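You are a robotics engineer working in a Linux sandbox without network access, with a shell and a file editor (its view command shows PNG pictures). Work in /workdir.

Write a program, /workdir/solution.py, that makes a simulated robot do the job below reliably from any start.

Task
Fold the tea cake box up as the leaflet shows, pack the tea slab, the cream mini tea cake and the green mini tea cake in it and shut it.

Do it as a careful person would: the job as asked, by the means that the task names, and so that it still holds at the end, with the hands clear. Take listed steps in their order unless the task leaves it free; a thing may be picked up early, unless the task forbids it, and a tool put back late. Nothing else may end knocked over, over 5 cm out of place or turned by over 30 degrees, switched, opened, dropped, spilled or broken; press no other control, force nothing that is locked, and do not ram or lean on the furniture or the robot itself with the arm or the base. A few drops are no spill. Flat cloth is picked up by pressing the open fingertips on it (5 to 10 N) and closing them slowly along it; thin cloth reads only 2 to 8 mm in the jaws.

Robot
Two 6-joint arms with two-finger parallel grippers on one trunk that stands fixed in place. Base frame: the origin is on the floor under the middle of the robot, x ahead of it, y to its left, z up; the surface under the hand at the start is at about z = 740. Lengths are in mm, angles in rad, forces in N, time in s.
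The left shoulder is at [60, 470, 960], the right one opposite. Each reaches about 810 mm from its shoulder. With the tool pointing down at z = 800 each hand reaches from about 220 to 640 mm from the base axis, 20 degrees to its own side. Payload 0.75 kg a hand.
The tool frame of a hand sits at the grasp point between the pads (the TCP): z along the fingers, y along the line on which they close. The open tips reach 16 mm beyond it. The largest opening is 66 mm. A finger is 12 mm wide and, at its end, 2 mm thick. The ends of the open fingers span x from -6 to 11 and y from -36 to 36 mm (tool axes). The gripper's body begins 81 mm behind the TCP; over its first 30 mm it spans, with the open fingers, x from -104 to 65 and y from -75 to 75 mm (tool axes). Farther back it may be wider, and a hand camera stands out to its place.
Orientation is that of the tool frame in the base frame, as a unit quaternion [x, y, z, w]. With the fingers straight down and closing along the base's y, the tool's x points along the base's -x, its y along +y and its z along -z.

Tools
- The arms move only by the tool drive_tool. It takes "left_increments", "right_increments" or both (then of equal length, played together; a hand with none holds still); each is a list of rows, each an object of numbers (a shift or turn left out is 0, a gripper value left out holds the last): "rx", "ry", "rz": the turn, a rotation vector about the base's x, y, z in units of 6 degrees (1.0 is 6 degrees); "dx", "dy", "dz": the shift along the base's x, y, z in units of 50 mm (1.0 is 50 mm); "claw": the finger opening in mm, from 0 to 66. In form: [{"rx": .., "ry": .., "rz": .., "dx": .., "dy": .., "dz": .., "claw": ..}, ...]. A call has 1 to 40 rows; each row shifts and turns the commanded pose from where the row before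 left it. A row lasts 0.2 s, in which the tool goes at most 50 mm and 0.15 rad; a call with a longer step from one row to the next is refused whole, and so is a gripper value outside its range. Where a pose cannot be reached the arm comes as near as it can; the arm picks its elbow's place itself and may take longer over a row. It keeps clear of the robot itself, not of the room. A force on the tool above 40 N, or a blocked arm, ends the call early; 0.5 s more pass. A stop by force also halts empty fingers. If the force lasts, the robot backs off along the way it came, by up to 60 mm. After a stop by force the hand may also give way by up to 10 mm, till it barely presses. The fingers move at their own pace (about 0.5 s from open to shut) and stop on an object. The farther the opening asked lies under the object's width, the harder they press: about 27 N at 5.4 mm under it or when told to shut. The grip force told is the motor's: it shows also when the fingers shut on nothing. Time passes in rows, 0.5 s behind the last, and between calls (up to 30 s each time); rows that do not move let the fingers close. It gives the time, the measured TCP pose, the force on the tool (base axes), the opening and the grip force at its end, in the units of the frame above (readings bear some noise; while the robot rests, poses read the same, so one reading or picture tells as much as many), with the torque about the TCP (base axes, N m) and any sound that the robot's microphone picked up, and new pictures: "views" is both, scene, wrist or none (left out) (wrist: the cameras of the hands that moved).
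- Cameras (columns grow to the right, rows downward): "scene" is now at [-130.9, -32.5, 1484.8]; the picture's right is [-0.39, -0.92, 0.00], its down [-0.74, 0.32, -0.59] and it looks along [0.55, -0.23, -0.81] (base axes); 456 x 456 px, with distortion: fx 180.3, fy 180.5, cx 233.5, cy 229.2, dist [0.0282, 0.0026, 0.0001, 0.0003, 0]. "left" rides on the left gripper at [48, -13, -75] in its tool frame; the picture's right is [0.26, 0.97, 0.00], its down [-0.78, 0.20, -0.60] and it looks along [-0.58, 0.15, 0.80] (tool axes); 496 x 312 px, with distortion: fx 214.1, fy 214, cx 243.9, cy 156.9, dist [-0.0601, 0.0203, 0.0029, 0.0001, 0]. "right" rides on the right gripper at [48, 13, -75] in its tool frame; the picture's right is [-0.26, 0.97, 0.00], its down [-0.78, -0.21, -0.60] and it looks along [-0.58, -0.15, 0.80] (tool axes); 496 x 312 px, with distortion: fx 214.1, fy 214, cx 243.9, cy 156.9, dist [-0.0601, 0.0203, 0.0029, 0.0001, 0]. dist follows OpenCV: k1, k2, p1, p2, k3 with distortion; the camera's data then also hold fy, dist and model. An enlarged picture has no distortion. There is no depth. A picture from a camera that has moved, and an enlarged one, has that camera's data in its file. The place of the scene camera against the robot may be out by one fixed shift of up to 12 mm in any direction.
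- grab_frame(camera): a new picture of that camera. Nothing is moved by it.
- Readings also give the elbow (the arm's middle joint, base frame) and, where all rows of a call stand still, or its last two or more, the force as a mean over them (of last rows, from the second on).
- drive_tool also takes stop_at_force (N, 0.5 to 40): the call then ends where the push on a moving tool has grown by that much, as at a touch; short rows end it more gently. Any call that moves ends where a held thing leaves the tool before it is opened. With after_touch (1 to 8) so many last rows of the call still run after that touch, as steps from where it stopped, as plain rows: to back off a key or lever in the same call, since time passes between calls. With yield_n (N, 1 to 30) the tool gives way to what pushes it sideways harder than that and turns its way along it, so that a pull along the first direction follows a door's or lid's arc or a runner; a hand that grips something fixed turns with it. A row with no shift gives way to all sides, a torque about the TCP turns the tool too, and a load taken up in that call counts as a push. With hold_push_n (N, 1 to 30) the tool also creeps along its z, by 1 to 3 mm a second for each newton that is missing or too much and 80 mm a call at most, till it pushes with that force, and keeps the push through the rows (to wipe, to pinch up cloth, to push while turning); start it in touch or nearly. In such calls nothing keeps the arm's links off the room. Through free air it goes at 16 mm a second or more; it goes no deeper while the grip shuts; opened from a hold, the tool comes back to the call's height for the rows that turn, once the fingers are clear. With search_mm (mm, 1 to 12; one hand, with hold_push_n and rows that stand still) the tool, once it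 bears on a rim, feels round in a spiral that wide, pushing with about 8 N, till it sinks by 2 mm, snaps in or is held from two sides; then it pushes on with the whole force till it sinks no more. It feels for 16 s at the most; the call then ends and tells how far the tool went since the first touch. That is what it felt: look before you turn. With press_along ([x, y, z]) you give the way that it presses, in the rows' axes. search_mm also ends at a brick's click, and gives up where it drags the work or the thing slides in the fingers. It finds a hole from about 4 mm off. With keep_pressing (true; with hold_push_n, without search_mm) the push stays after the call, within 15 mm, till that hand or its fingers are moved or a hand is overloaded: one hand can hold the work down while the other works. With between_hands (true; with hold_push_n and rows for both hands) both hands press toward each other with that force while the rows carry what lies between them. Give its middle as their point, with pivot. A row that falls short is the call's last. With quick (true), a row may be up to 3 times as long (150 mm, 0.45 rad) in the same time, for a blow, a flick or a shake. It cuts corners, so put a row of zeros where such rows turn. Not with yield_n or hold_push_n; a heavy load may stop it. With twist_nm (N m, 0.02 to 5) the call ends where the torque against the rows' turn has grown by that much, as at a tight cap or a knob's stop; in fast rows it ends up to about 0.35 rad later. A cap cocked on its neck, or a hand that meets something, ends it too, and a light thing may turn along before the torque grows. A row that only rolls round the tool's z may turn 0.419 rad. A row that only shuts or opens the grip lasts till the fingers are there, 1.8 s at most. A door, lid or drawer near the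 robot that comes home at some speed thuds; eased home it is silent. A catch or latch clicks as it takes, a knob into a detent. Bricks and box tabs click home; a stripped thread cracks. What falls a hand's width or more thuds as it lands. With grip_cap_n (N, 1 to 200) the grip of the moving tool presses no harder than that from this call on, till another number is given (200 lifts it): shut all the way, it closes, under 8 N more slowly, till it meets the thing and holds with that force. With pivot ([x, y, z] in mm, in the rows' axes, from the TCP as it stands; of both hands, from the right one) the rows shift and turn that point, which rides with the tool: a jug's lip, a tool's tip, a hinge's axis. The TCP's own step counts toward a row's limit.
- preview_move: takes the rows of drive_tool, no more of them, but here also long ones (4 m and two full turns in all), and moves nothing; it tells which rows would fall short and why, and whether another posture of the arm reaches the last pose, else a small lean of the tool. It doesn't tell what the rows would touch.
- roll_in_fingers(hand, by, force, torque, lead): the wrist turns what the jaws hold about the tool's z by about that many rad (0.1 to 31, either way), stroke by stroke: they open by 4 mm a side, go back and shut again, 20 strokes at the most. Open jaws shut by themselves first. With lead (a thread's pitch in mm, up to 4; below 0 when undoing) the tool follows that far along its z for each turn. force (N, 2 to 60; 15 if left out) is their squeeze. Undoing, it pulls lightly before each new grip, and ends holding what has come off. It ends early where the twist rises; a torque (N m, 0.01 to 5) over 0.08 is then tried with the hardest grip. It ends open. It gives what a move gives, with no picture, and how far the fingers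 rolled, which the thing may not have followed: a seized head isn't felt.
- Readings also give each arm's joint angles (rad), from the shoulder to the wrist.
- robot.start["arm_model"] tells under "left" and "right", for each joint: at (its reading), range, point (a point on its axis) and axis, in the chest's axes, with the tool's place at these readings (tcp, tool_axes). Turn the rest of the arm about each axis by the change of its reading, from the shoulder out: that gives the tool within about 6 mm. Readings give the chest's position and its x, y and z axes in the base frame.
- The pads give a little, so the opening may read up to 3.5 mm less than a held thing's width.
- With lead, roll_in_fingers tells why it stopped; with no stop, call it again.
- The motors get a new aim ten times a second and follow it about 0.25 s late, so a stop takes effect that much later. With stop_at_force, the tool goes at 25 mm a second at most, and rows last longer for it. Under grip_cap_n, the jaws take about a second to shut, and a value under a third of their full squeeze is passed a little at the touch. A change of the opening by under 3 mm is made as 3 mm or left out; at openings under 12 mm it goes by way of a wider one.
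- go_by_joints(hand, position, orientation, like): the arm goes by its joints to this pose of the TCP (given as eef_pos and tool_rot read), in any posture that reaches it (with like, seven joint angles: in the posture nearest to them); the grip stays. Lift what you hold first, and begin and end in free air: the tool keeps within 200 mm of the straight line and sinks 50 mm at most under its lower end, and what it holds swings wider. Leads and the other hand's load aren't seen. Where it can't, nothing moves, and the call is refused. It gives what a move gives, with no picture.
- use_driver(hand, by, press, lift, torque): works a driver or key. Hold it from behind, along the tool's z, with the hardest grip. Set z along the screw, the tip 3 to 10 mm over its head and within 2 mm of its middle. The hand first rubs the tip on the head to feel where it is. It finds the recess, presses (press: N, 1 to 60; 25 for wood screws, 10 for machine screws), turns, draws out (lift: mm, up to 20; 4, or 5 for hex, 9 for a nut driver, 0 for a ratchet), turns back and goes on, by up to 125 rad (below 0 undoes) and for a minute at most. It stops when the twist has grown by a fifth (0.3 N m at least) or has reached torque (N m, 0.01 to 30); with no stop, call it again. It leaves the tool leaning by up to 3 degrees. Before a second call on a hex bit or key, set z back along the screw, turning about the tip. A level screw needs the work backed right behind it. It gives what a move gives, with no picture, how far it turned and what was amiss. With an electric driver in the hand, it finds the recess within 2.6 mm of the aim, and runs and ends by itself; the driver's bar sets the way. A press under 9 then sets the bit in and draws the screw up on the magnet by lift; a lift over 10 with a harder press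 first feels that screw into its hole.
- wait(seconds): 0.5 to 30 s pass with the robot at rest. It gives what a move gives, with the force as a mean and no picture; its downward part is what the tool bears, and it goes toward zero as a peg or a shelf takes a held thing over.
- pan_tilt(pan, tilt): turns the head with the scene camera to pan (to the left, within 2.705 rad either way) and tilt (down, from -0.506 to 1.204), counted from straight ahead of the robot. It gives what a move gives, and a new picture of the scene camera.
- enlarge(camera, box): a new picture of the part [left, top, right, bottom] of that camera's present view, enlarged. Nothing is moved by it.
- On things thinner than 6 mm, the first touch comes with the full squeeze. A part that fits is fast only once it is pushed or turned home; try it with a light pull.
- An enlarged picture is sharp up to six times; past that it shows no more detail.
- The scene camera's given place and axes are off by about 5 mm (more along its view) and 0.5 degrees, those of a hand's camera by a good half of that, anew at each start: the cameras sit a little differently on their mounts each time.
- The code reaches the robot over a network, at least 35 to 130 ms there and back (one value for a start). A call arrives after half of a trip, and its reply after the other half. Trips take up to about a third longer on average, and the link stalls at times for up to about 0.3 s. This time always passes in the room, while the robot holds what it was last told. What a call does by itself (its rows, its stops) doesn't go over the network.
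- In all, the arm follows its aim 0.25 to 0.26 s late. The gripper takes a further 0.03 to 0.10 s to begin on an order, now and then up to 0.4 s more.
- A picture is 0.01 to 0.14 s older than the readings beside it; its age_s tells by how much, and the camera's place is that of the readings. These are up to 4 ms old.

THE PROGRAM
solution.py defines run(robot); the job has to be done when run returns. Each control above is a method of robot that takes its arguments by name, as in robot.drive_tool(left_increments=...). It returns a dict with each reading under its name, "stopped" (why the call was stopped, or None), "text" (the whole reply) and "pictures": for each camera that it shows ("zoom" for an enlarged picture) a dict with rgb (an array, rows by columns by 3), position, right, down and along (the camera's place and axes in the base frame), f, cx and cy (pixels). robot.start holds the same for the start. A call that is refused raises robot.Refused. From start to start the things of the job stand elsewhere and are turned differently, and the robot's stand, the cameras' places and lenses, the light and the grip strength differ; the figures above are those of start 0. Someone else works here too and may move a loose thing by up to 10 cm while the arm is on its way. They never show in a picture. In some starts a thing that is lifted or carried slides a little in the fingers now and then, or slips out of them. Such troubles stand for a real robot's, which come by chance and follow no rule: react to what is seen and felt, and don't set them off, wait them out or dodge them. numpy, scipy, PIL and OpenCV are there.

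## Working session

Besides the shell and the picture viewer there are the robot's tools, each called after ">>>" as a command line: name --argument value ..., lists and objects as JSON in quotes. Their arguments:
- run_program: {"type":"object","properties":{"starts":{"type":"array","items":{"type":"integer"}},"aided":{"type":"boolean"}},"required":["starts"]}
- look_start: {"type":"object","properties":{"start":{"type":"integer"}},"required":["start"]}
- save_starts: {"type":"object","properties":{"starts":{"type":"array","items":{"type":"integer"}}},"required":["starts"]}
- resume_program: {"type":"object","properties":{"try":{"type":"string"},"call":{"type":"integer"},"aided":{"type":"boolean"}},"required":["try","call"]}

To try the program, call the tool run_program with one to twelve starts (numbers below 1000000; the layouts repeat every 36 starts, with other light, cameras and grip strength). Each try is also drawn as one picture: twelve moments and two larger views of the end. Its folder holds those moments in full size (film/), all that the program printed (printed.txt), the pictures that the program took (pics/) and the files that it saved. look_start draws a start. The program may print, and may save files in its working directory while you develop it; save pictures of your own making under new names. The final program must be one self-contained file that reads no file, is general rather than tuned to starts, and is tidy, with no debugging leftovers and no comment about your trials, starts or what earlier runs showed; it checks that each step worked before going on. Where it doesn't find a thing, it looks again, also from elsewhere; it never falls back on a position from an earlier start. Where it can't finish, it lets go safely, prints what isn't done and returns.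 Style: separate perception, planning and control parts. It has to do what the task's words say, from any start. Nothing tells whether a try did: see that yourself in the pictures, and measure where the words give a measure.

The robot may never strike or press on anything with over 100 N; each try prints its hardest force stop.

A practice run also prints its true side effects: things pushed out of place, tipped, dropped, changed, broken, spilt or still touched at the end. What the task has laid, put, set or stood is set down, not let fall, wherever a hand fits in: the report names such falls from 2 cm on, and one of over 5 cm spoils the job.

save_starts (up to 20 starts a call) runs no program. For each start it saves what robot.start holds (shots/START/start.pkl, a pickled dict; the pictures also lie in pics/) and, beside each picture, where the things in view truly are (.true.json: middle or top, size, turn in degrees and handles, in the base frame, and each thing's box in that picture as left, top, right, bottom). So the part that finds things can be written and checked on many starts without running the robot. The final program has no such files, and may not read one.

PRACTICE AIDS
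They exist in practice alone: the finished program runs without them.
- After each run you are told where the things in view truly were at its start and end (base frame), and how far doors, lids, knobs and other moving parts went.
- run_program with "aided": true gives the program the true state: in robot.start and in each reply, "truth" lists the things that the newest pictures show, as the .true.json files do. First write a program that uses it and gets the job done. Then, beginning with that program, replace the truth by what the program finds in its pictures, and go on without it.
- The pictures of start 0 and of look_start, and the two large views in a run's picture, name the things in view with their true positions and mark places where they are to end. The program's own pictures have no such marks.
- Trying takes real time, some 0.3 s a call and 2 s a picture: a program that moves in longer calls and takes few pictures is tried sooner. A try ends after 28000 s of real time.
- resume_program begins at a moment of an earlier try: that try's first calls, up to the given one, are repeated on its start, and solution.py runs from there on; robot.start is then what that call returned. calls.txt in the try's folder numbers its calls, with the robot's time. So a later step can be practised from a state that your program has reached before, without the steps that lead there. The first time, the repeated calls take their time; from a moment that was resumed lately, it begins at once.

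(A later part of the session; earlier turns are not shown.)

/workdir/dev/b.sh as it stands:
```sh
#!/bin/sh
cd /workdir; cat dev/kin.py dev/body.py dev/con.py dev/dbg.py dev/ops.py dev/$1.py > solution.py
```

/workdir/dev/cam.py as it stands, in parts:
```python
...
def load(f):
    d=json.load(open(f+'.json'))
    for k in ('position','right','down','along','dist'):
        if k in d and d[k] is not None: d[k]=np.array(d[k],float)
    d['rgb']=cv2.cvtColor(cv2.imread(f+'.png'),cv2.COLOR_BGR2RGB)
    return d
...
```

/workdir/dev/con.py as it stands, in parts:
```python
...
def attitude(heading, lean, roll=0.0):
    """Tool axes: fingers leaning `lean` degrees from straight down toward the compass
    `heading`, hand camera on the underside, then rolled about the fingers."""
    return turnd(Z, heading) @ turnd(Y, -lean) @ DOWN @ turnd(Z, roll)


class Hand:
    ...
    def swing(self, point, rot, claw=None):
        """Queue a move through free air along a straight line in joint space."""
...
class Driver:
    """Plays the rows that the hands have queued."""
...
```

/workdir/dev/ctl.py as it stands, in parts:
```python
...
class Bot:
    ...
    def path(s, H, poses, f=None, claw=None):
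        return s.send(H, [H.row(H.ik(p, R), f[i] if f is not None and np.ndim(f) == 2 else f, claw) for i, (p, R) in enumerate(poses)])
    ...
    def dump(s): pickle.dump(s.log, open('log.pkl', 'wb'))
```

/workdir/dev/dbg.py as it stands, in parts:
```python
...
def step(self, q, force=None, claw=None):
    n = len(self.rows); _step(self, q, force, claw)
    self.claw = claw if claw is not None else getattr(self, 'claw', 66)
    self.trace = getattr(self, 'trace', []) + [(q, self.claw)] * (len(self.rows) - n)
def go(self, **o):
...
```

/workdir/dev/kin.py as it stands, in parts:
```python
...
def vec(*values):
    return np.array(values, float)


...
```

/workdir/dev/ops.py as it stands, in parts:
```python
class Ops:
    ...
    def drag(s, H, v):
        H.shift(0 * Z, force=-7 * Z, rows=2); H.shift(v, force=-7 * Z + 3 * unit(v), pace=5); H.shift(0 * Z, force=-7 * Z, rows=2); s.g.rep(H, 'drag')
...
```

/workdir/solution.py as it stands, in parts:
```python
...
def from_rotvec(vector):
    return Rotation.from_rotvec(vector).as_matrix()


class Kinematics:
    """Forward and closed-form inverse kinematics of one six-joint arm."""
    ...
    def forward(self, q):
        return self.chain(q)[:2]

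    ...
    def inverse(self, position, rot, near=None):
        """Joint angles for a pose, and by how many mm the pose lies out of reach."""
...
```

```bash
cd /workdir; cat > /tmp/fr2.py <<'E'
import sys,pickle,glob; sys.path.insert(0,'/workdir')
from solution import *
from scipy.optimize import least_squares
np.set_printoptions(precision=1,suppress=True,linewidth=200)
st=pickle.load(open('shots/5/start.pkl','rb')); print(st['left_tool_rot'],st['right_tool_rot'],st['left_eef_pos'],st['right_eef_pos'])
for f in sys.argv[1:]:
    log=pickle.load(open(f,'rb'))
    for h,s in (('left',1),('right',-1)):
        k=Kinematics(s); E=[]
        for e in log:
            if e['h']!=h: continue
            p,R=k.forward(e['read']); tip=p+R[:,2]*16
            if not e['force'].any() and tip[2]>749: E.append(e)
        def res(x):
            o=[]
            for e in E:
                p,R=k.forward(e['sent']); q=k.inverse(p+x[:3],R@from_rotvec(x[3:6]/1000),e['sent'])[0]
                o.append((q-e['read'])*1000-x[6:]*e['drag'])
            return np.ravel(o)
        r=least_squares(res,np.zeros(12),loss='soft_l1',f_scale=3); print(h,r.x); print(r.fun.reshape(-1,6).std(0))
        if '017' in f: print(r.fun.reshape(-1,6))
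E
python3 /tmp/fr2.py runs/017_start5/log.pkl runs/016_start5/log.pkl
```

```text
[0.002, 1.0, 0.011, -0.007] [-0.001, 1.0, -0.003, -0.01] [347.7, 57.8, 984.7] [440.1, -382.3, 1063.2]
left [ -3.1   1.7   1.1   3.7 -27.   -9.    6.1  10.1  12.    2.    6.    3.8]
[1.4 4.4 5.8 5.9 4.7 5.9]
[[ -2.8   2.4   6.7  -1.9  -5.4   5.4]
 [ -1.2  -3.7  -2.8   3.4  -2.1  -0.3]
 [ -0.1  -2.4   1.3   0.6   8.9  -0.6]
 [  0.4  -3.7   0.2   1.3  -3.8  -5.1]
 [  1.2  -9.   -1.    3.5   1.   -2.7]
 [  1.1  -9.7  -6.5  -7.7   1.3   4.7]
 [ -2.9  -7.4  -1.4   3.    2.2  -3.5]
 [  0.    1.    6.8  -6.8  -3.3   3.4]
 [ -0.8   3.3 -14.1   7.6   8.9  -4.6]
 [  0.2  -0.3  -2.4 -12.3   0.   15.3]]
right [ -2.9  -6.2  -7.6   9.6 -50.    1.5   2.4  15.5   3.8  -0.4  -1.5   3.5]
[ 2.5  4.5 11.   6.9  7.2  6.2]
[[ -1.8  -8.   22.2 -11.  -15.8   6.6]
 [  0.9  -1.5   1.5  -6.3  -1.    3.9]
 [ -2.5  -3.3  26.2 -15.1  -6.5   1.6]
 [ -3.1  -2.4   8.2  -1.1 -10.7   0.6]
 [ -2.7   2.1   2.8  -2.4  -4.1   3.6]
 [ -5.5  -6.   -3.4   9.2   7.2 -11.3]
 [ -2.2  -1.   -0.9   8.5  -7.7  -8.3]
 [  1.5  -3.9  -5.6   8.3   3.1  -6.2]
 [  1.3   3.7  -7.2   7.4   5.5  -6.2]
 [ -3.6  -4.   -3.2  -0.    4.8  -2.7]
 [  3.5   0.4  -1.1  -3.8  -1.5   6.4]
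 [  1.9   0.9  -6.6   1.   12.4  -5.6]
 [ -3.3  -2.2 -10.1  -0.2   5.9   2.9]
 [  0.1   1.1  -3.4  -8.   -2.5  12.4]
 [  1.7  -0.4 -12.2  -3.8   0.9   1.3]
 [ -0.9 -15.5  17.    1.4  -6.7  -5. ]]
left [ -3.2   1.4   2.4   6.9 -25.8  -7.6   5.6  11.6   8.9   3.    3.6   3.8]
[1.4 5.5 7.9 4.1 4.6 4.3]
right [ -3.   -5.2  -8.   11.4 -46.2   3.9   3.5  13.9   7.    2.5   1.8   6. ]
[2.4 3.  9.  4.6 6.8 4.5]
```

```bash
cd /workdir; cat > dev/e10.py <<'E'
def run(robot):
    d = Driver(robot); L, R = d.hands; out = []
    def raw(H, q, n):
        s0 = H.sent
        for t in np.arange(1, n + 1) / n:
            H.q = H.sent; H.drag[:] = 0; H.step(H.q) if False else None
            b = s0 + (q - s0) * t; H.q = b; H.bias = np.zeros(6); H.drag = np.zeros(6); H.step(b)
    S = vec(1, 1, -1, 1, 1, -1)
    poses = [((400, 250, 900), 0, 10, 180), ((280, 250, 820), 0, 24, 180), ((520, 190, 820), 0, 24, 180), ((400, 130, 820), 0, 30, 180), ((420, 420, 820), 0, 24, 90),
             ((420, 180, 820), 0, 45, 0), ((420, 350, 820), 60, 0, 0), ((520, 300, 850), 30, 10, 0)]
    for p, hd, lean, roll in poses:
        for H in (L, R):
            s = H.kin.side; H.swing(vec(p[0], s * p[1], p[2]), attitude((-90 + hd) * s, lean, -roll * s))
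        d.go(); Q = [L.q, R.q]
        for sg in (1, -1):
            for H, q in zip((L, R), Q): raw(H, q - sg * S * .035, 2); raw(H, q, 6)
            d.go()
            out += [dict(h=H.name, q=q, sent=H.sent, read=H.read_q, dirn=sg * S, F=d.reading[H.name + '_force'], T=d.reading[H.name + '_torque']) for H, q in zip((L, R), Q)]
    pickle.dump((out, {k: v for k, v in robot.start.items() if k != 'pictures'}), open('id.pkl', 'wb'))
E
dev/b.sh e10; python3 dev/dry.py 5
```

```text
calls 24 time 57.00000000000002
```

>>> run_program --starts '[2,9,11]'

```text
start 2: the program ran to its end; ended at 59 s after 24 calls; force stops 0; side effects: none; picture: runs/018_start2/film.png
truly, at the start (base frame, mm): tea cake box middle [491.0, 216.0, 741.0], turned 165.0 degrees; tea slab middle [582.0, -244.0, 750.0], turned 73.0 degrees; tea cake box inside top [491.0, 214.0, 743.0], turned 165.0 degrees; mini tea cake middle [412.0, -170.0, 750.0], turned -122.0 degrees; mini tea cake middle [465.0, -300.0, 750.0], turned -17.0 degrees; tea cake box lid flap middle [426.0, -36.0, 741.0], turned to 0.0 degrees (shut 90.0, open 0.0); tea cake box right lid wing middle [338.0, 68.0, 741.0], turned to 0.0 degrees (shut 90.0, open 0.0); tea cake box lid middle [446.0, 43.0, 741.0], turned to -0.0 degrees (shut 90.0, open 0.0); tea cake box right back ear middle [350.0, 158.0, 741.0], turned to 0.0 degrees (shut 90.0, open 0.0); tea cake box right side middle [373.0, 246.0, 741.0], turned to 0.0 degrees (shut 90.0, open 0.0); tea cake box back wall middle [468.0, 127.0, 741.0], turned to -0.0 degrees (shut 90.0, open 0.0); tea cake box left lid wing middle [552.0, 13.0, 741.0], turned to 0.0 degrees (shut 90.0, open 0.0); tea cake box right front ear middle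 [397.0, 336.0, 741.0], turned to -0.0 degrees (shut 90.0, open 0.0); tea cake box front wall middle [514.0, 305.0, 741.0], turned to -0.0 degrees (shut 90.0, open 0.0); tea cake box left back ear middle [586.0, 97.0, 741.0], turned to 0.0 degrees (shut 90.0, open 0.0); tea cake box wall top middle [521.0, 332.0, 741.0], turned to -0.0 degrees (shut 90.0, open 0.0)
truly, at the end (base frame, mm): tea cake box middle [491.0, 216.0, 741.0], turned 165.0 degrees; tea slab middle [582.0, -244.0, 750.0], turned 73.0 degrees; tea cake box inside top [491.0, 214.0, 743.0], turned 165.0 degrees; mini tea cake middle [412.0, -170.0, 750.0], turned -122.0 degrees; mini tea cake middle [465.0, -300.0, 750.0], turned -17.0 degrees; tea cake box front wall middle [514.0, 305.0, 741.0], turned to -0.0 degrees (shut 90.0, open 0.0); tea cake box wall top middle [521.0, 332.0, 741.0], turned to -0.0 degrees (shut 90.0, open 0.0); tea cake box inner wall middle [528.0, 359.0, 741.0], turned to -0.0 degrees (shut 90.0, open 0.0); tea cake box left front ear middle [632.0, 275.0, 741.0], turned to -0.0 degrees (shut 90.0, open 0.0); tea cake box right front ear middle [397.0, 336.0, 741.0], turned to -0.0 degrees (shut 90.0, open 0.0); tea cake box left side middle [609.0, 185.0, 741.0], turned to 0.0 degrees (shut 90.0, open 0.0); tea cake box right side middle [373.0, 246.0, 741.0], turned to 0.0 degrees (shut 90.0, open 0.0); tea cake box back wall middle [468.0, 127.0, 741.0], turned to -0.0 degrees (shut 90.0, open 0.0); tea cake box left back ear middle [586.0, 97.0, 741.0], turned to 0.0 degrees (shut 90.0, open 0.0); tea cake box right back ear middle [350.0, 158.0, 741.0], turned to 0.0 degrees (shut 90.0, open 0.0); leaflet middle [781.0, 401.0, 873.0], turned -81.0 degrees
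truly, parts that move: tea cake box lid flap turns from 90 (shut) to 0 (open) degrees: 0 at the start, 0 to 0 on the way, 0 at the end; tea cake box right lid wing turns from 90 (shut) to 0 (open) degrees: 0 at the start, 0 to 0 on the way, 0 at the end; tea cake box lid turns from 90 (shut) to 0 (open) degrees: -0 at the start, -0 to -0 on the way, -0 at the end; tea cake box right back ear turns from 90 (shut) to 0 (open) degrees: 0 at the start, 0 to 0 on the way, 0 at the end; tea cake box right side turns from 90 (shut) to 0 (open) degrees: 0 at the start, 0 to 0 on the way, 0 at the end; tea cake box back wall turns from 90 (shut) to 0 (open) degrees: -0 at the start, -0 to -0 on the way, -0 at the end; tea cake box left lid wing turns from 90 (shut) to 0 (open) degrees: 0 at the start, 0 to 0 on the way, 0 at the end; tea cake box right front ear turns from 90 (shut) to 0 (open) degrees: -0 at the start, -0 to -0 on the way, -0 at the end

start 9: the program ran to its end; ended at 59 s after 24 calls; force stops 0; side effects: none; picture: runs/018_start9/film.png
truly, at the start (base frame, mm): tea cake box middle [495.0, 193.0, 741.0], turned 165.0 degrees; tea slab middle [622.0, -257.0, 750.0], turned -94.0 degrees; tea cake box inside top [494.0, 191.0, 743.0], turned 165.0 degrees; mini tea cake middle [388.0, -219.0, 750.0], turned 121.0 degrees; mini tea cake middle [609.0, -146.0, 750.0], turned 171.0 degrees; blue sample tube middle [528.0, -660.0, 803.0], turned -90.0 degrees; filling block middle [500.0, -720.0, 754.0], turned -90.0 degrees; tea cake box right lid wing middle [341.0, 47.0, 741.0], turned to 0.0 degrees (shut 90.0, open 0.0); tea cake box right back ear middle [354.0, 136.0, 741.0], turned to 0.0 degrees (shut 90.0, open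 0.0); tea cake box right side middle [377.0, 225.0, 741.0], turned to 0.0 degrees (shut 90.0, open 0.0); tea cake box lid middle [448.0, 21.0, 741.0], turned to -0.0 degrees (shut 90.0, open 0.0); tea cake box back wall middle [471.0, 104.0, 741.0], turned to -0.0 degrees (shut 90.0, open 0.0); tea cake box lid flap middle [427.0, -58.0, 741.0], turned to 0.0 degrees (shut 90.0, open 0.0); tea cake box right front ear middle [402.0, 314.0, 741.0], turned to -0.0 degrees (shut 90.0, open 0.0); tea cake box left lid wing middle [554.0, -11.0, 741.0], turned to 0.0 degrees (shut 90.0, open 0.0); tea cake box front wall middle [519.0, 281.0, 741.0], turned to -0.0 degrees (shut 90.0, open 0.0)
truly, at the end (base frame, mm): tea cake box middle [495.0, 193.0, 741.0], turned 165.0 degrees; tea slab middle [622.0, -257.0, 750.0], turned -94.0 degrees; tea cake box inside top [494.0, 191.0, 743.0], turned 165.0 degrees; mini tea cake middle [388.0, -219.0, 750.0], turned 121.0 degrees; mini tea cake middle [609.0, -146.0, 750.0], turned 171.0 degrees; tea cake box wall top middle [526.0, 309.0, 741.0], turned to -0.0 degrees (shut 90.0, open 0.0); tea cake box front wall middle [519.0, 281.0, 741.0], turned to -0.0 degrees (shut 90.0, open 0.0); tea cake box inner wall middle [533.0, 336.0, 741.0], turned to -0.0 degrees (shut 90.0, open 0.0); tea cake box right front ear middle [402.0, 314.0, 741.0], turned to -0.0 degrees (shut 90.0, open 0.0); tea cake box left front ear middle [636.0, 250.0, 741.0], turned to -0.0 degrees (shut 90.0, open 0.0); tea cake box right side middle [377.0, 225.0, 741.0], turned to 0.0 degrees (shut 90.0, open 0.0); tea cake box left side middle [612.0, 161.0, 741.0], turned to 0.0 degrees (shut 90.0, open 0.0); tea cake box back wall middle [471.0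, 104.0, 741.0], turned to -0.0 degrees (shut 90.0, open 0.0); tea cake box right back ear middle [354.0, 136.0, 741.0], turned to 0.0 degrees (shut 90.0, open 0.0); leaflet middle [748.0, 427.0, 873.0], turned -83.0 degrees; tea cake box left back ear middle [588.0, 73.0, 741.0], turned to 0.0 degrees (shut 90.0, open 0.0)
truly, parts that move: tea cake box right lid wing turns from 90 (shut) to 0 (open) degrees: 0 at the start, 0 to 0 on the way, 0 at the end; tea cake box right back ear turns from 90 (shut) to 0 (open) degrees: 0 at the start, 0 to 0 on the way, 0 at the end; tea cake box right side turns from 90 (shut) to 0 (open) degrees: 0 at the start, 0 to 0 on the way, 0 at the end; tea cake box lid turns from 90 (shut) to 0 (open) degrees: -0 at the start, -0 to -0 on the way, -0 at the end; tea cake box back wall turns from 90 (shut) to 0 (open) degrees: -0 at the start, -0 to -0 on the way, -0 at the end; tea cake box lid flap turns from 90 (shut) to 0 (open) degrees: 0 at the start, 0 to 0 on the way, 0 at the end; tea cake box right front ear turns from 90 (shut) to 0 (open) degrees: -0 at the start, -0 to -0 on the way, -0 at the end; tea cake box left lid wing turns from 90 (shut) to 0 (open) degrees: 0 at the start, 0 to 0 on the way, 0 at the end

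start 11: the program ran to its end; ended at 60 s after 24 calls; force stops 0; side effects: none; picture: runs/018_start11/film.png
truly, at the start (base frame, mm): tea cake box middle [444.0, 122.0, 741.0], turned 161.0 degrees; tea slab middle [574.0, -230.0, 750.0], turned 118.0 degrees; tea cake box inside top [443.0, 120.0, 743.0], turned 161.0 degrees; mini tea cake middle [407.0, -229.0, 750.0], turned 10.0 degrees; mini tea cake middle [532.0, -381.0, 750.0], turned -172.0 degrees; tea cake box right back ear middle [299.0, 75.0, 741.0], turned to 0.0 degrees (shut 90.0, open 0.0); tea cake box back wall middle [414.0, 35.0, 741.0], turned to -0.0 degrees (shut 90.0, open 0.0); tea cake box right side middle [329.0, 161.0, 741.0], turned to 0.0 degrees (shut 90.0, open 0.0); tea cake box right lid wing middle [280.0, -13.0, 741.0], turned to 0.0 degrees (shut 90.0, open 0.0); tea cake box lid middle [386.0, -47.0, 741.0], turned to -0.0 degrees (shut 90.0, open 0.0); tea cake box lid flap middle [359.0, -124.0, 741.0], turned to 0.0 degrees (shut 90.0, open 0.0); tea cake box right front ear middle [359.0, 249.0, 741.0], turned to -0.0 degrees (shut 90.0, open 0.0); tea cake box front wall middle [474.0, 208.0, 741.0], turned to -0.0 degrees (shut 90.0, open 0.0); tea cake box left back ear middle [529.0, -4.0, 741.0], turned to 0.0 degrees (shut 90.0, open 0.0); tea cake box left lid wing middle [489.0, -86.0, 741.0], turned to 0.0 degrees (shut 90.0, open 0.0); tea cake box wall top middle [483.0, 235.0, 741.0], turned to -0.0 degrees (shut 90.0, open 0.0)
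truly, at the end (base frame, mm): tea cake box middle [444.0, 122.0, 741.0], turned 161.0 degrees; tea slab middle [574.0, -230.0, 750.0], turned 118.0 degrees; tea cake box inside top [443.0, 120.0, 743.0], turned 161.0 degrees; mini tea cake middle [407.0, -229.0, 750.0], turned 10.0 degrees; mini tea cake middle [532.0, -381.0, 750.0], turned -172.0 degrees; tea cake box inner wall middle [492.0, 261.0, 741.0], turned to -0.0 degrees (shut 90.0, open 0.0); tea cake box wall top middle [483.0, 235.0, 741.0], turned to -0.0 degrees (shut 90.0, open 0.0); tea cake box front wall middle [474.0, 208.0, 741.0], turned to -0.0 degrees (shut 90.0, open 0.0); tea cake box left front ear middle [589.0, 169.0, 741.0], turned to -0.0 degrees (shut 90.0, open 0.0); tea cake box right front ear middle [359.0, 249.0, 741.0], turned to -0.0 degrees (shut 90.0, open 0.0); tea cake box left lid wing middle [489.0, -86.0, 741.0], turned to 0.0 degrees (shut 90.0, open 0.0); tea cake box left side middle [559.0, 82.0, 741.0], turned to 0.0 degrees (shut 90.0, open 0.0); leaflet middle [773.0, 353.0, 873.0], turned -90.0 degrees; tea cake box lid flap middle [359.0, -124.0, 741.0], turned to 0.0 degrees (shut 90.0, open 0.0); tea cake box right side middle [329.0, 161.0, 741.0], turned to 0.0 degrees (shut 90.0, open 0.0); tea cake box lid middle [386.0, -47.0, 741.0], turned to -0.0 degrees (shut 90.0, open 0.0)
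truly, parts that move: tea cake box right back ear turns from 90 (shut) to 0 (open) degrees: 0 at the start, 0 to 0 on the way, 0 at the end; tea cake box back wall turns from 90 (shut) to 0 (open) degrees: -0 at the start, -0 to -0 on the way, -0 at the end; tea cake box right side turns from 90 (shut) to 0 (open) degrees: 0 at the start, 0 to 0 on the way, 0 at the end; tea cake box right lid wing turns from 90 (shut) to 0 (open) degrees: 0 at the start, 0 to 0 on the way, 0 at the end; tea cake box lid turns from 90 (shut) to 0 (open) degrees: -0 at the start, -0 to -0 on the way, -0 at the end; tea cake box lid flap turns from 90 (shut) to 0 (open) degrees: 0 at the start, 0 to 0 on the way, 0 at the end; tea cake box right front ear turns from 90 (shut) to 0 (open) degrees: -0 at the start, -0 to -0 on the way, -0 at the end; tea cake box front wall turns from 90 (shut) to 0 (open) degrees: -0 at the start, -0 to -0 on the way, -0 at the end
```

```bash
cd /workdir && ls && wc -l dev/*.py && cat dev/b.sh
```

```text
dev
pics
runs
shots
solution.py
start0
   35 dev/arm.py
   34 dev/base.py
   28 dev/body.py
   21 dev/cam.py
  145 dev/con.py
   83 dev/ctl.py
   64 dev/dbg.py
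   36 dev/dry.py
   29 dev/e1.py
   19 dev/e10.py
   30 dev/e2.py
   44 dev/e3.py
   39 dev/e4.py
   25 dev/e5.py
   32 dev/e6.py
   38 dev/e7.py
   47 dev/e8.py
   10 dev/e9.py
   65 dev/fit0.py
   95 dev/kin.py
   16 dev/m.py
   48 dev/ops.py
  983 total
#!/bin/sh
cd /workdir; cat dev/kin.py dev/body.py dev/con.py dev/dbg.py dev/ops.py dev/$1.py > solution.py
```

```bash
cd /workdir && cat dev/kin.py dev/body.py dev/con.py
```

```text
import numpy as np
from scipy.spatial.transform import Rotation

X, Y, Z = np.eye(3)
TABLE = 740.0


def vec(*values):
    return np.array(values, float)


def unit(v):
    return np.asarray(v, float) / np.linalg.norm(v)


def sind(degrees):
    return np.sin(np.radians(degrees))


def cosd(degrees):
    return np.cos(np.radians(degrees))


def turn(axis, angle):
    """Rotation matrix for `angle` (rad) about a unit axis."""
    x, y, z = axis
    cross = np.array([[0, -z, y], [z, 0, -x], [-y, x, 0]], float)
    return np.eye(3) + np.sin(angle) * cross + (1 - np.cos(angle)) * cross @ cross


def turnd(axis, degrees):
    return turn(axis, np.radians(degrees))


def rotvec(matrix):
    return Rotation.from_matrix(matrix).as_rotvec()


def from_rotvec(vector):
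    return Rotation.from_rotvec(vector).as_matrix()


class Kinematics:
    """Forward and closed-form inverse kinematics of one six-joint arm."""

    LIMITS = np.array([[-3.054, 3.054], [-1.815, 1.221], [0.035, 3.106],
                       [-3.054, 3.054], [-1.832, 2.199], [-3.054, 3.054]])
    UPPER, OFFSET, FORE, HAND = 300.0, 59.55, 300.0, 199.7

    def __init__(self, side):
        self.side = side
        self.shoulder = vec(60, 470 * side, 960)
        elbow = self.shoulder + vec(self.OFFSET, 0, self.UPPER)
        wrist = elbow + self.FORE * Z
        self.points = np.array([self.shoulder, self.shoulder, elbow, wrist, wrist, wrist])
        self.axes = np.array([-side * Z, Y, Y, -side * Z, Y, -side * Z])
        self.tcp = wrist + self.HAND * Z

    def chain(self, q):
        """TCP position, tool axes, and each joint's point and axis."""
        rot, shift, points, axes = np.eye(3), np.zeros(3), [], []
        for point, axis, angle in zip(self.points, self.axes, q):
            points.append(rot @ point + shift)
            axes.append(rot @ axis)
            step = turn(axis, angle)
            shift = shift + rot @ (point - step @ point)
            rot = rot @ step
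        return rot @ self.tcp + shift, rot, np.array(points), np.array(axes)

    def forward(self, q):
        return self.chain(q)[:2]

    def torques(self, q, force):
        """Joint torques (N m) that make the TCP push with `force`."""
        tcp, _, points, axes = self.chain(q)
        return np.cross(axes, tcp - points) @ force / 1000

    def inverse(self, position, rot, near=None):
        """Joint angles for a pose, and by how many mm the pose lies out of reach."""
        wrist = position - rot[:, 2] * self.HAND - self.shoulder
        upper = np.hypot(self.OFFSET, self.UPPER)
        crook = np.arctan2(self.OFFSET, self.UPPER)
        span = np.linalg.norm(wrist)
        bend = np.arccos(np.clip((span ** 2 - upper ** 2 - self.FORE ** 2) / (2 * upper * self.FORE), -1, 1))
        waist = -self.side * np.arctan2(wrist[1], wrist[0])
        lift = (np.arctan2(np.hypot(*wrist[:2]), wrist[2]) - crook
                - np.arctan2(self.FORE * np.sin(bend), upper + self.FORE * np.cos(bend)))
        m = (turn(self.axes[0], waist) @ turn(Y, lift + bend + crook)).T @ rot
        q = vec(waist, lift, bend + crook, -self.side * np.arctan2(m[1, 2], m[0, 2]),
                np.arccos(np.clip(m[2, 2], -1, 1)), -self.side * np.arctan2(m[2, 1], -m[2, 0]))
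        flipped = (q * [1, 1, 1, 1, -1, 1] + np.pi * vec(1, 1, 1, 2, 1, 2)) % (2 * np.pi) - np.pi
        if near is not None and abs(flipped - near).sum() < abs(q - near).sum():
            q = flipped
        return q, span - upper - self.FORE


class Body:
    """The room that a hand takes up, as blocks in its tool frame."""

    def __init__(self, side, opening=66.0):
        half = opening / 2
        blocks = [(-20, 30, -75, 75, -104, -75), (-116, -38, -22, 22, -138, -93), (-40, 36, -36, 36, -225, -104),
                  (36, 64, -13 * side - 12, -13 * side + 12, -94, -70)]
        for x0, x1, inner, outer, z0, z1 in ((-7, 10, -1, 5, 4, 16), (-13, 13, 0, 11, -11, 4), (-21, 17, 1, 20, -32, -11),
                                             (-27, 24, 3, 26, -75, -32)):
            blocks += [(x0, x1, half + inner, half + outer, z0, z1), (x0, x1, -half - outer, -half - inner, z0, z1)]
        blocks = np.array(blocks, float)
        self.low, self.high = blocks[:, ::2], blocks[:, 1::2]
        points = []
        for low, high in zip(self.low, self.high):
            axes = [np.linspace(a, b, 2 + int((b - a) / 25)) for a, b in zip(low, high)]
            points.append(np.stack(np.meshgrid(*axes), -1).reshape(-1, 3))
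        self.points = np.vstack(points)

    def gap(self, pose, points):
        """Least distance from the hand at `pose` (TCP, axes) to the points."""
        local = ((points - pose[0]) @ pose[1])[:, None]
        over = np.maximum(self.low - local, local - self.high)
        return (np.linalg.norm(np.maximum(over, 0), axis=2) + np.minimum(over.max(2), 0)).min()

    def placed(self, pose):
        return self.points @ pose[1].T + pose[0]


class Trouble(Exception):
    """A step did not go as planned."""


DOWN = np.diag([-1.0, 1.0, -1.0])


def attitude(heading, lean, roll=0.0):
    """Tool axes: fingers leaning `lean` degrees from straight down toward the compass
    `heading`, hand camera on the underside, then rolled about the fingers."""
    return turnd(Z, heading) @ turnd(Y, -lean) @ DOWN @ turnd(Z, roll)


class Hand:
    """One arm. Turns poses into drive rows, making up for its soft, sticky joints."""

    JOINTS = [0, 1, 3, 4, 5, 6]
    SLACK = vec(5.5, 11.5, 10, 4, 3.5, 5.5) / 1000
    STIFFNESS = vec(69, 230, 225, 70, 40, 10)

    def __init__(self, name, reading):
        self.name = name
        self.kin = Kinematics(1 if name == 'left' else -1)
        self.fix_shift, self.fix_rot = np.zeros(3), np.eye(3)
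        self.tip = vec(2.5, 0, 16)
        self.rows = []
        self.restart(reading)

    def note(self, reading):
        self.read_rot = Rotation.from_quat(reading[self.name + '_tool_rot']).as_matrix()
        self.read_position = np.array(reading[self.name + '_eef_pos'], float)
        near = np.array(reading[self.name + '_joint angles'])[self.JOINTS]
        self.read_q = self.kin.inverse(self.read_position, self.read_rot, near)[0]
        self.opening = reading[self.name + '_opening']

    def restart(self, reading):
        """Take the measured pose as the commanded one, as the robot does after a stop."""
        self.note(reading)
        self.q, self.sent = self.read_q, self.read_q
        self.drag, self.bias, self.force = np.zeros(6), np.zeros(6), np.zeros(3)
        self.rows = []

    def pose_at(self, q):
        position, rot = self.kin.forward(q)
        true_rot = rot @ self.fix_rot
        return position + rot @ self.fix_shift + true_rot @ self.tip, true_rot

    def aim(self):
        return self.pose_at(self.q)

    def where(self):
        return self.pose_at(self.read_q)

    def solve(self, point, rot, near=None):
        read_rot = rot @ self.fix_rot.T
        q, short = self.kin.inverse(point - rot @ self.tip - read_rot @ self.fix_shift, read_rot, near)
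        if short > -3 or (q < self.kin.LIMITS[:, 0] + 0.03).any() or (q > self.kin.LIMITS[:, 1] - 0.03).any():
            raise Trouble(f'the {self.name} hand cannot reach {np.round(point)}')
        return q

    def step(self, q, force=None, claw=None):
        """Queue the row that takes the joints to `q` while the tool pushes with `force`."""
        if force is not None:
            self.force = np.array(force, float)
        self.drag = np.clip(self.drag + (q - self.q) / 0.002, -1, 1)
        self.q = q
        sent = q + self.bias + self.SLACK * self.drag + self.kin.torques(q, self.force) / self.STIFFNESS
        (p0, r0), (p1, r1) = self.kin.forward(self.sent), self.kin.forward(sent)
        self.sent = sent
        shift, spin = p1 - p0, rotvec(r1 @ r0.T)
        parts = int(max(np.linalg.norm(shift) / 48, np.linalg.norm(spin) / 0.145)) + 1
        row = dict(zip(('dx', 'dy', 'dz', 'rx', 'ry', 'rz'),
                       map(float, np.r_[shift / 50, np.degrees(spin) / 6] / parts)))
        if claw is not None:
            row['claw'] = float(claw)
        self.rows += [row] * parts

    def to(self, point, rot=None, force=None, claw=None):
        self.step(self.solve(point, self.aim()[1] if rot is None else rot, self.q), force, claw)

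    def line(self, point, rot=None, pace=15.0, force=None, claw=None, rows=1):
        """Queue a straight move at `pace` mm a row; the push changes evenly on the way."""
        p0, r0 = self.aim()
        f0 = self.force
        f1 = f0 if force is None else np.array(force, float)
        spin = np.zeros(3) if rot is None else rotvec(rot @ r0.T)
        count = max(rows, int(max(np.linalg.norm(point - p0) / pace, np.linalg.norm(spin) / 0.09)) + 1)
        for t in np.arange(1, count + 1) / count:
            self.to(p0 + (point - p0) * t, from_rotvec(spin * t) @ r0, f0 + (f1 - f0) * t, claw)

    def shift(self, by, **how):
        self.line(self.aim()[0] + by, **how)

    def swing(self, point, rot, claw=None):
        """Queue a move through free air along a straight line in joint space."""
        q0, q1 = self.q, self.solve(point, rot)
        poses = [self.kin.forward(q0 + (q1 - q0) * t) for t in np.linspace(0, 1, 11)]
        count = 2 + int(10 * max(max(np.linalg.norm(a[0] - b[0]) / 35, np.linalg.norm(rotvec(a[1] @ b[1].T)) / 0.125)
                                 for a, b in zip(poses, poses[1:])))
        for t in np.arange(1, count + 1) / count:
            self.step(q0 + (q1 - q0) * t, np.zeros(3), claw)

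    def trim(self):
        """Queue rows that take out what is left between the planned and the measured joints."""
        q, error = self.q, self.q - self.read_q
        self.bias = self.bias + 0.8 * error
        self.q = q - error * (abs(error) > 0.002)
        self.step(q)
        self.step(q)


class Driver:
    """Plays the rows that the hands have queued."""

    def __init__(self, robot):
        self.robot = robot
        self.reading = robot.start
        self.left, self.right = self.hands = [Hand(name, robot.start) for name in ('left', 'right')]
        self.sounds = ''

    def go(self, **options):
        while any(hand.rows for hand in self.hands):
            count = min(40, max(len(hand.rows) for hand in self.hands))
            rows = {}
            for hand in self.hands:
                if hand.rows:
                    rows[hand.name + '_increments'] = (hand.rows + [{'dx': 0.0}] * count)[:count]
                    hand.rows = hand.rows[count:]
            self.reading = reading = self.robot.drive_tool(**rows, **options)
            self.sounds += ''.join(str(value) for key, value in reading.items() if 'sound' in key)
            for hand in self.hands:
                hand.note(reading)
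            if reading['stopped'] or any('reach' in key for key in reading):
                print('!!', reading['text'][:600])
                for hand in self.hands:
                    hand.restart(reading)
                raise Trouble(f"a move was cut short ({reading['stopped']})")

    def settle(self, *hands):
        self.go()
        for hand in hands:
            hand.trim()
        self.go()
```

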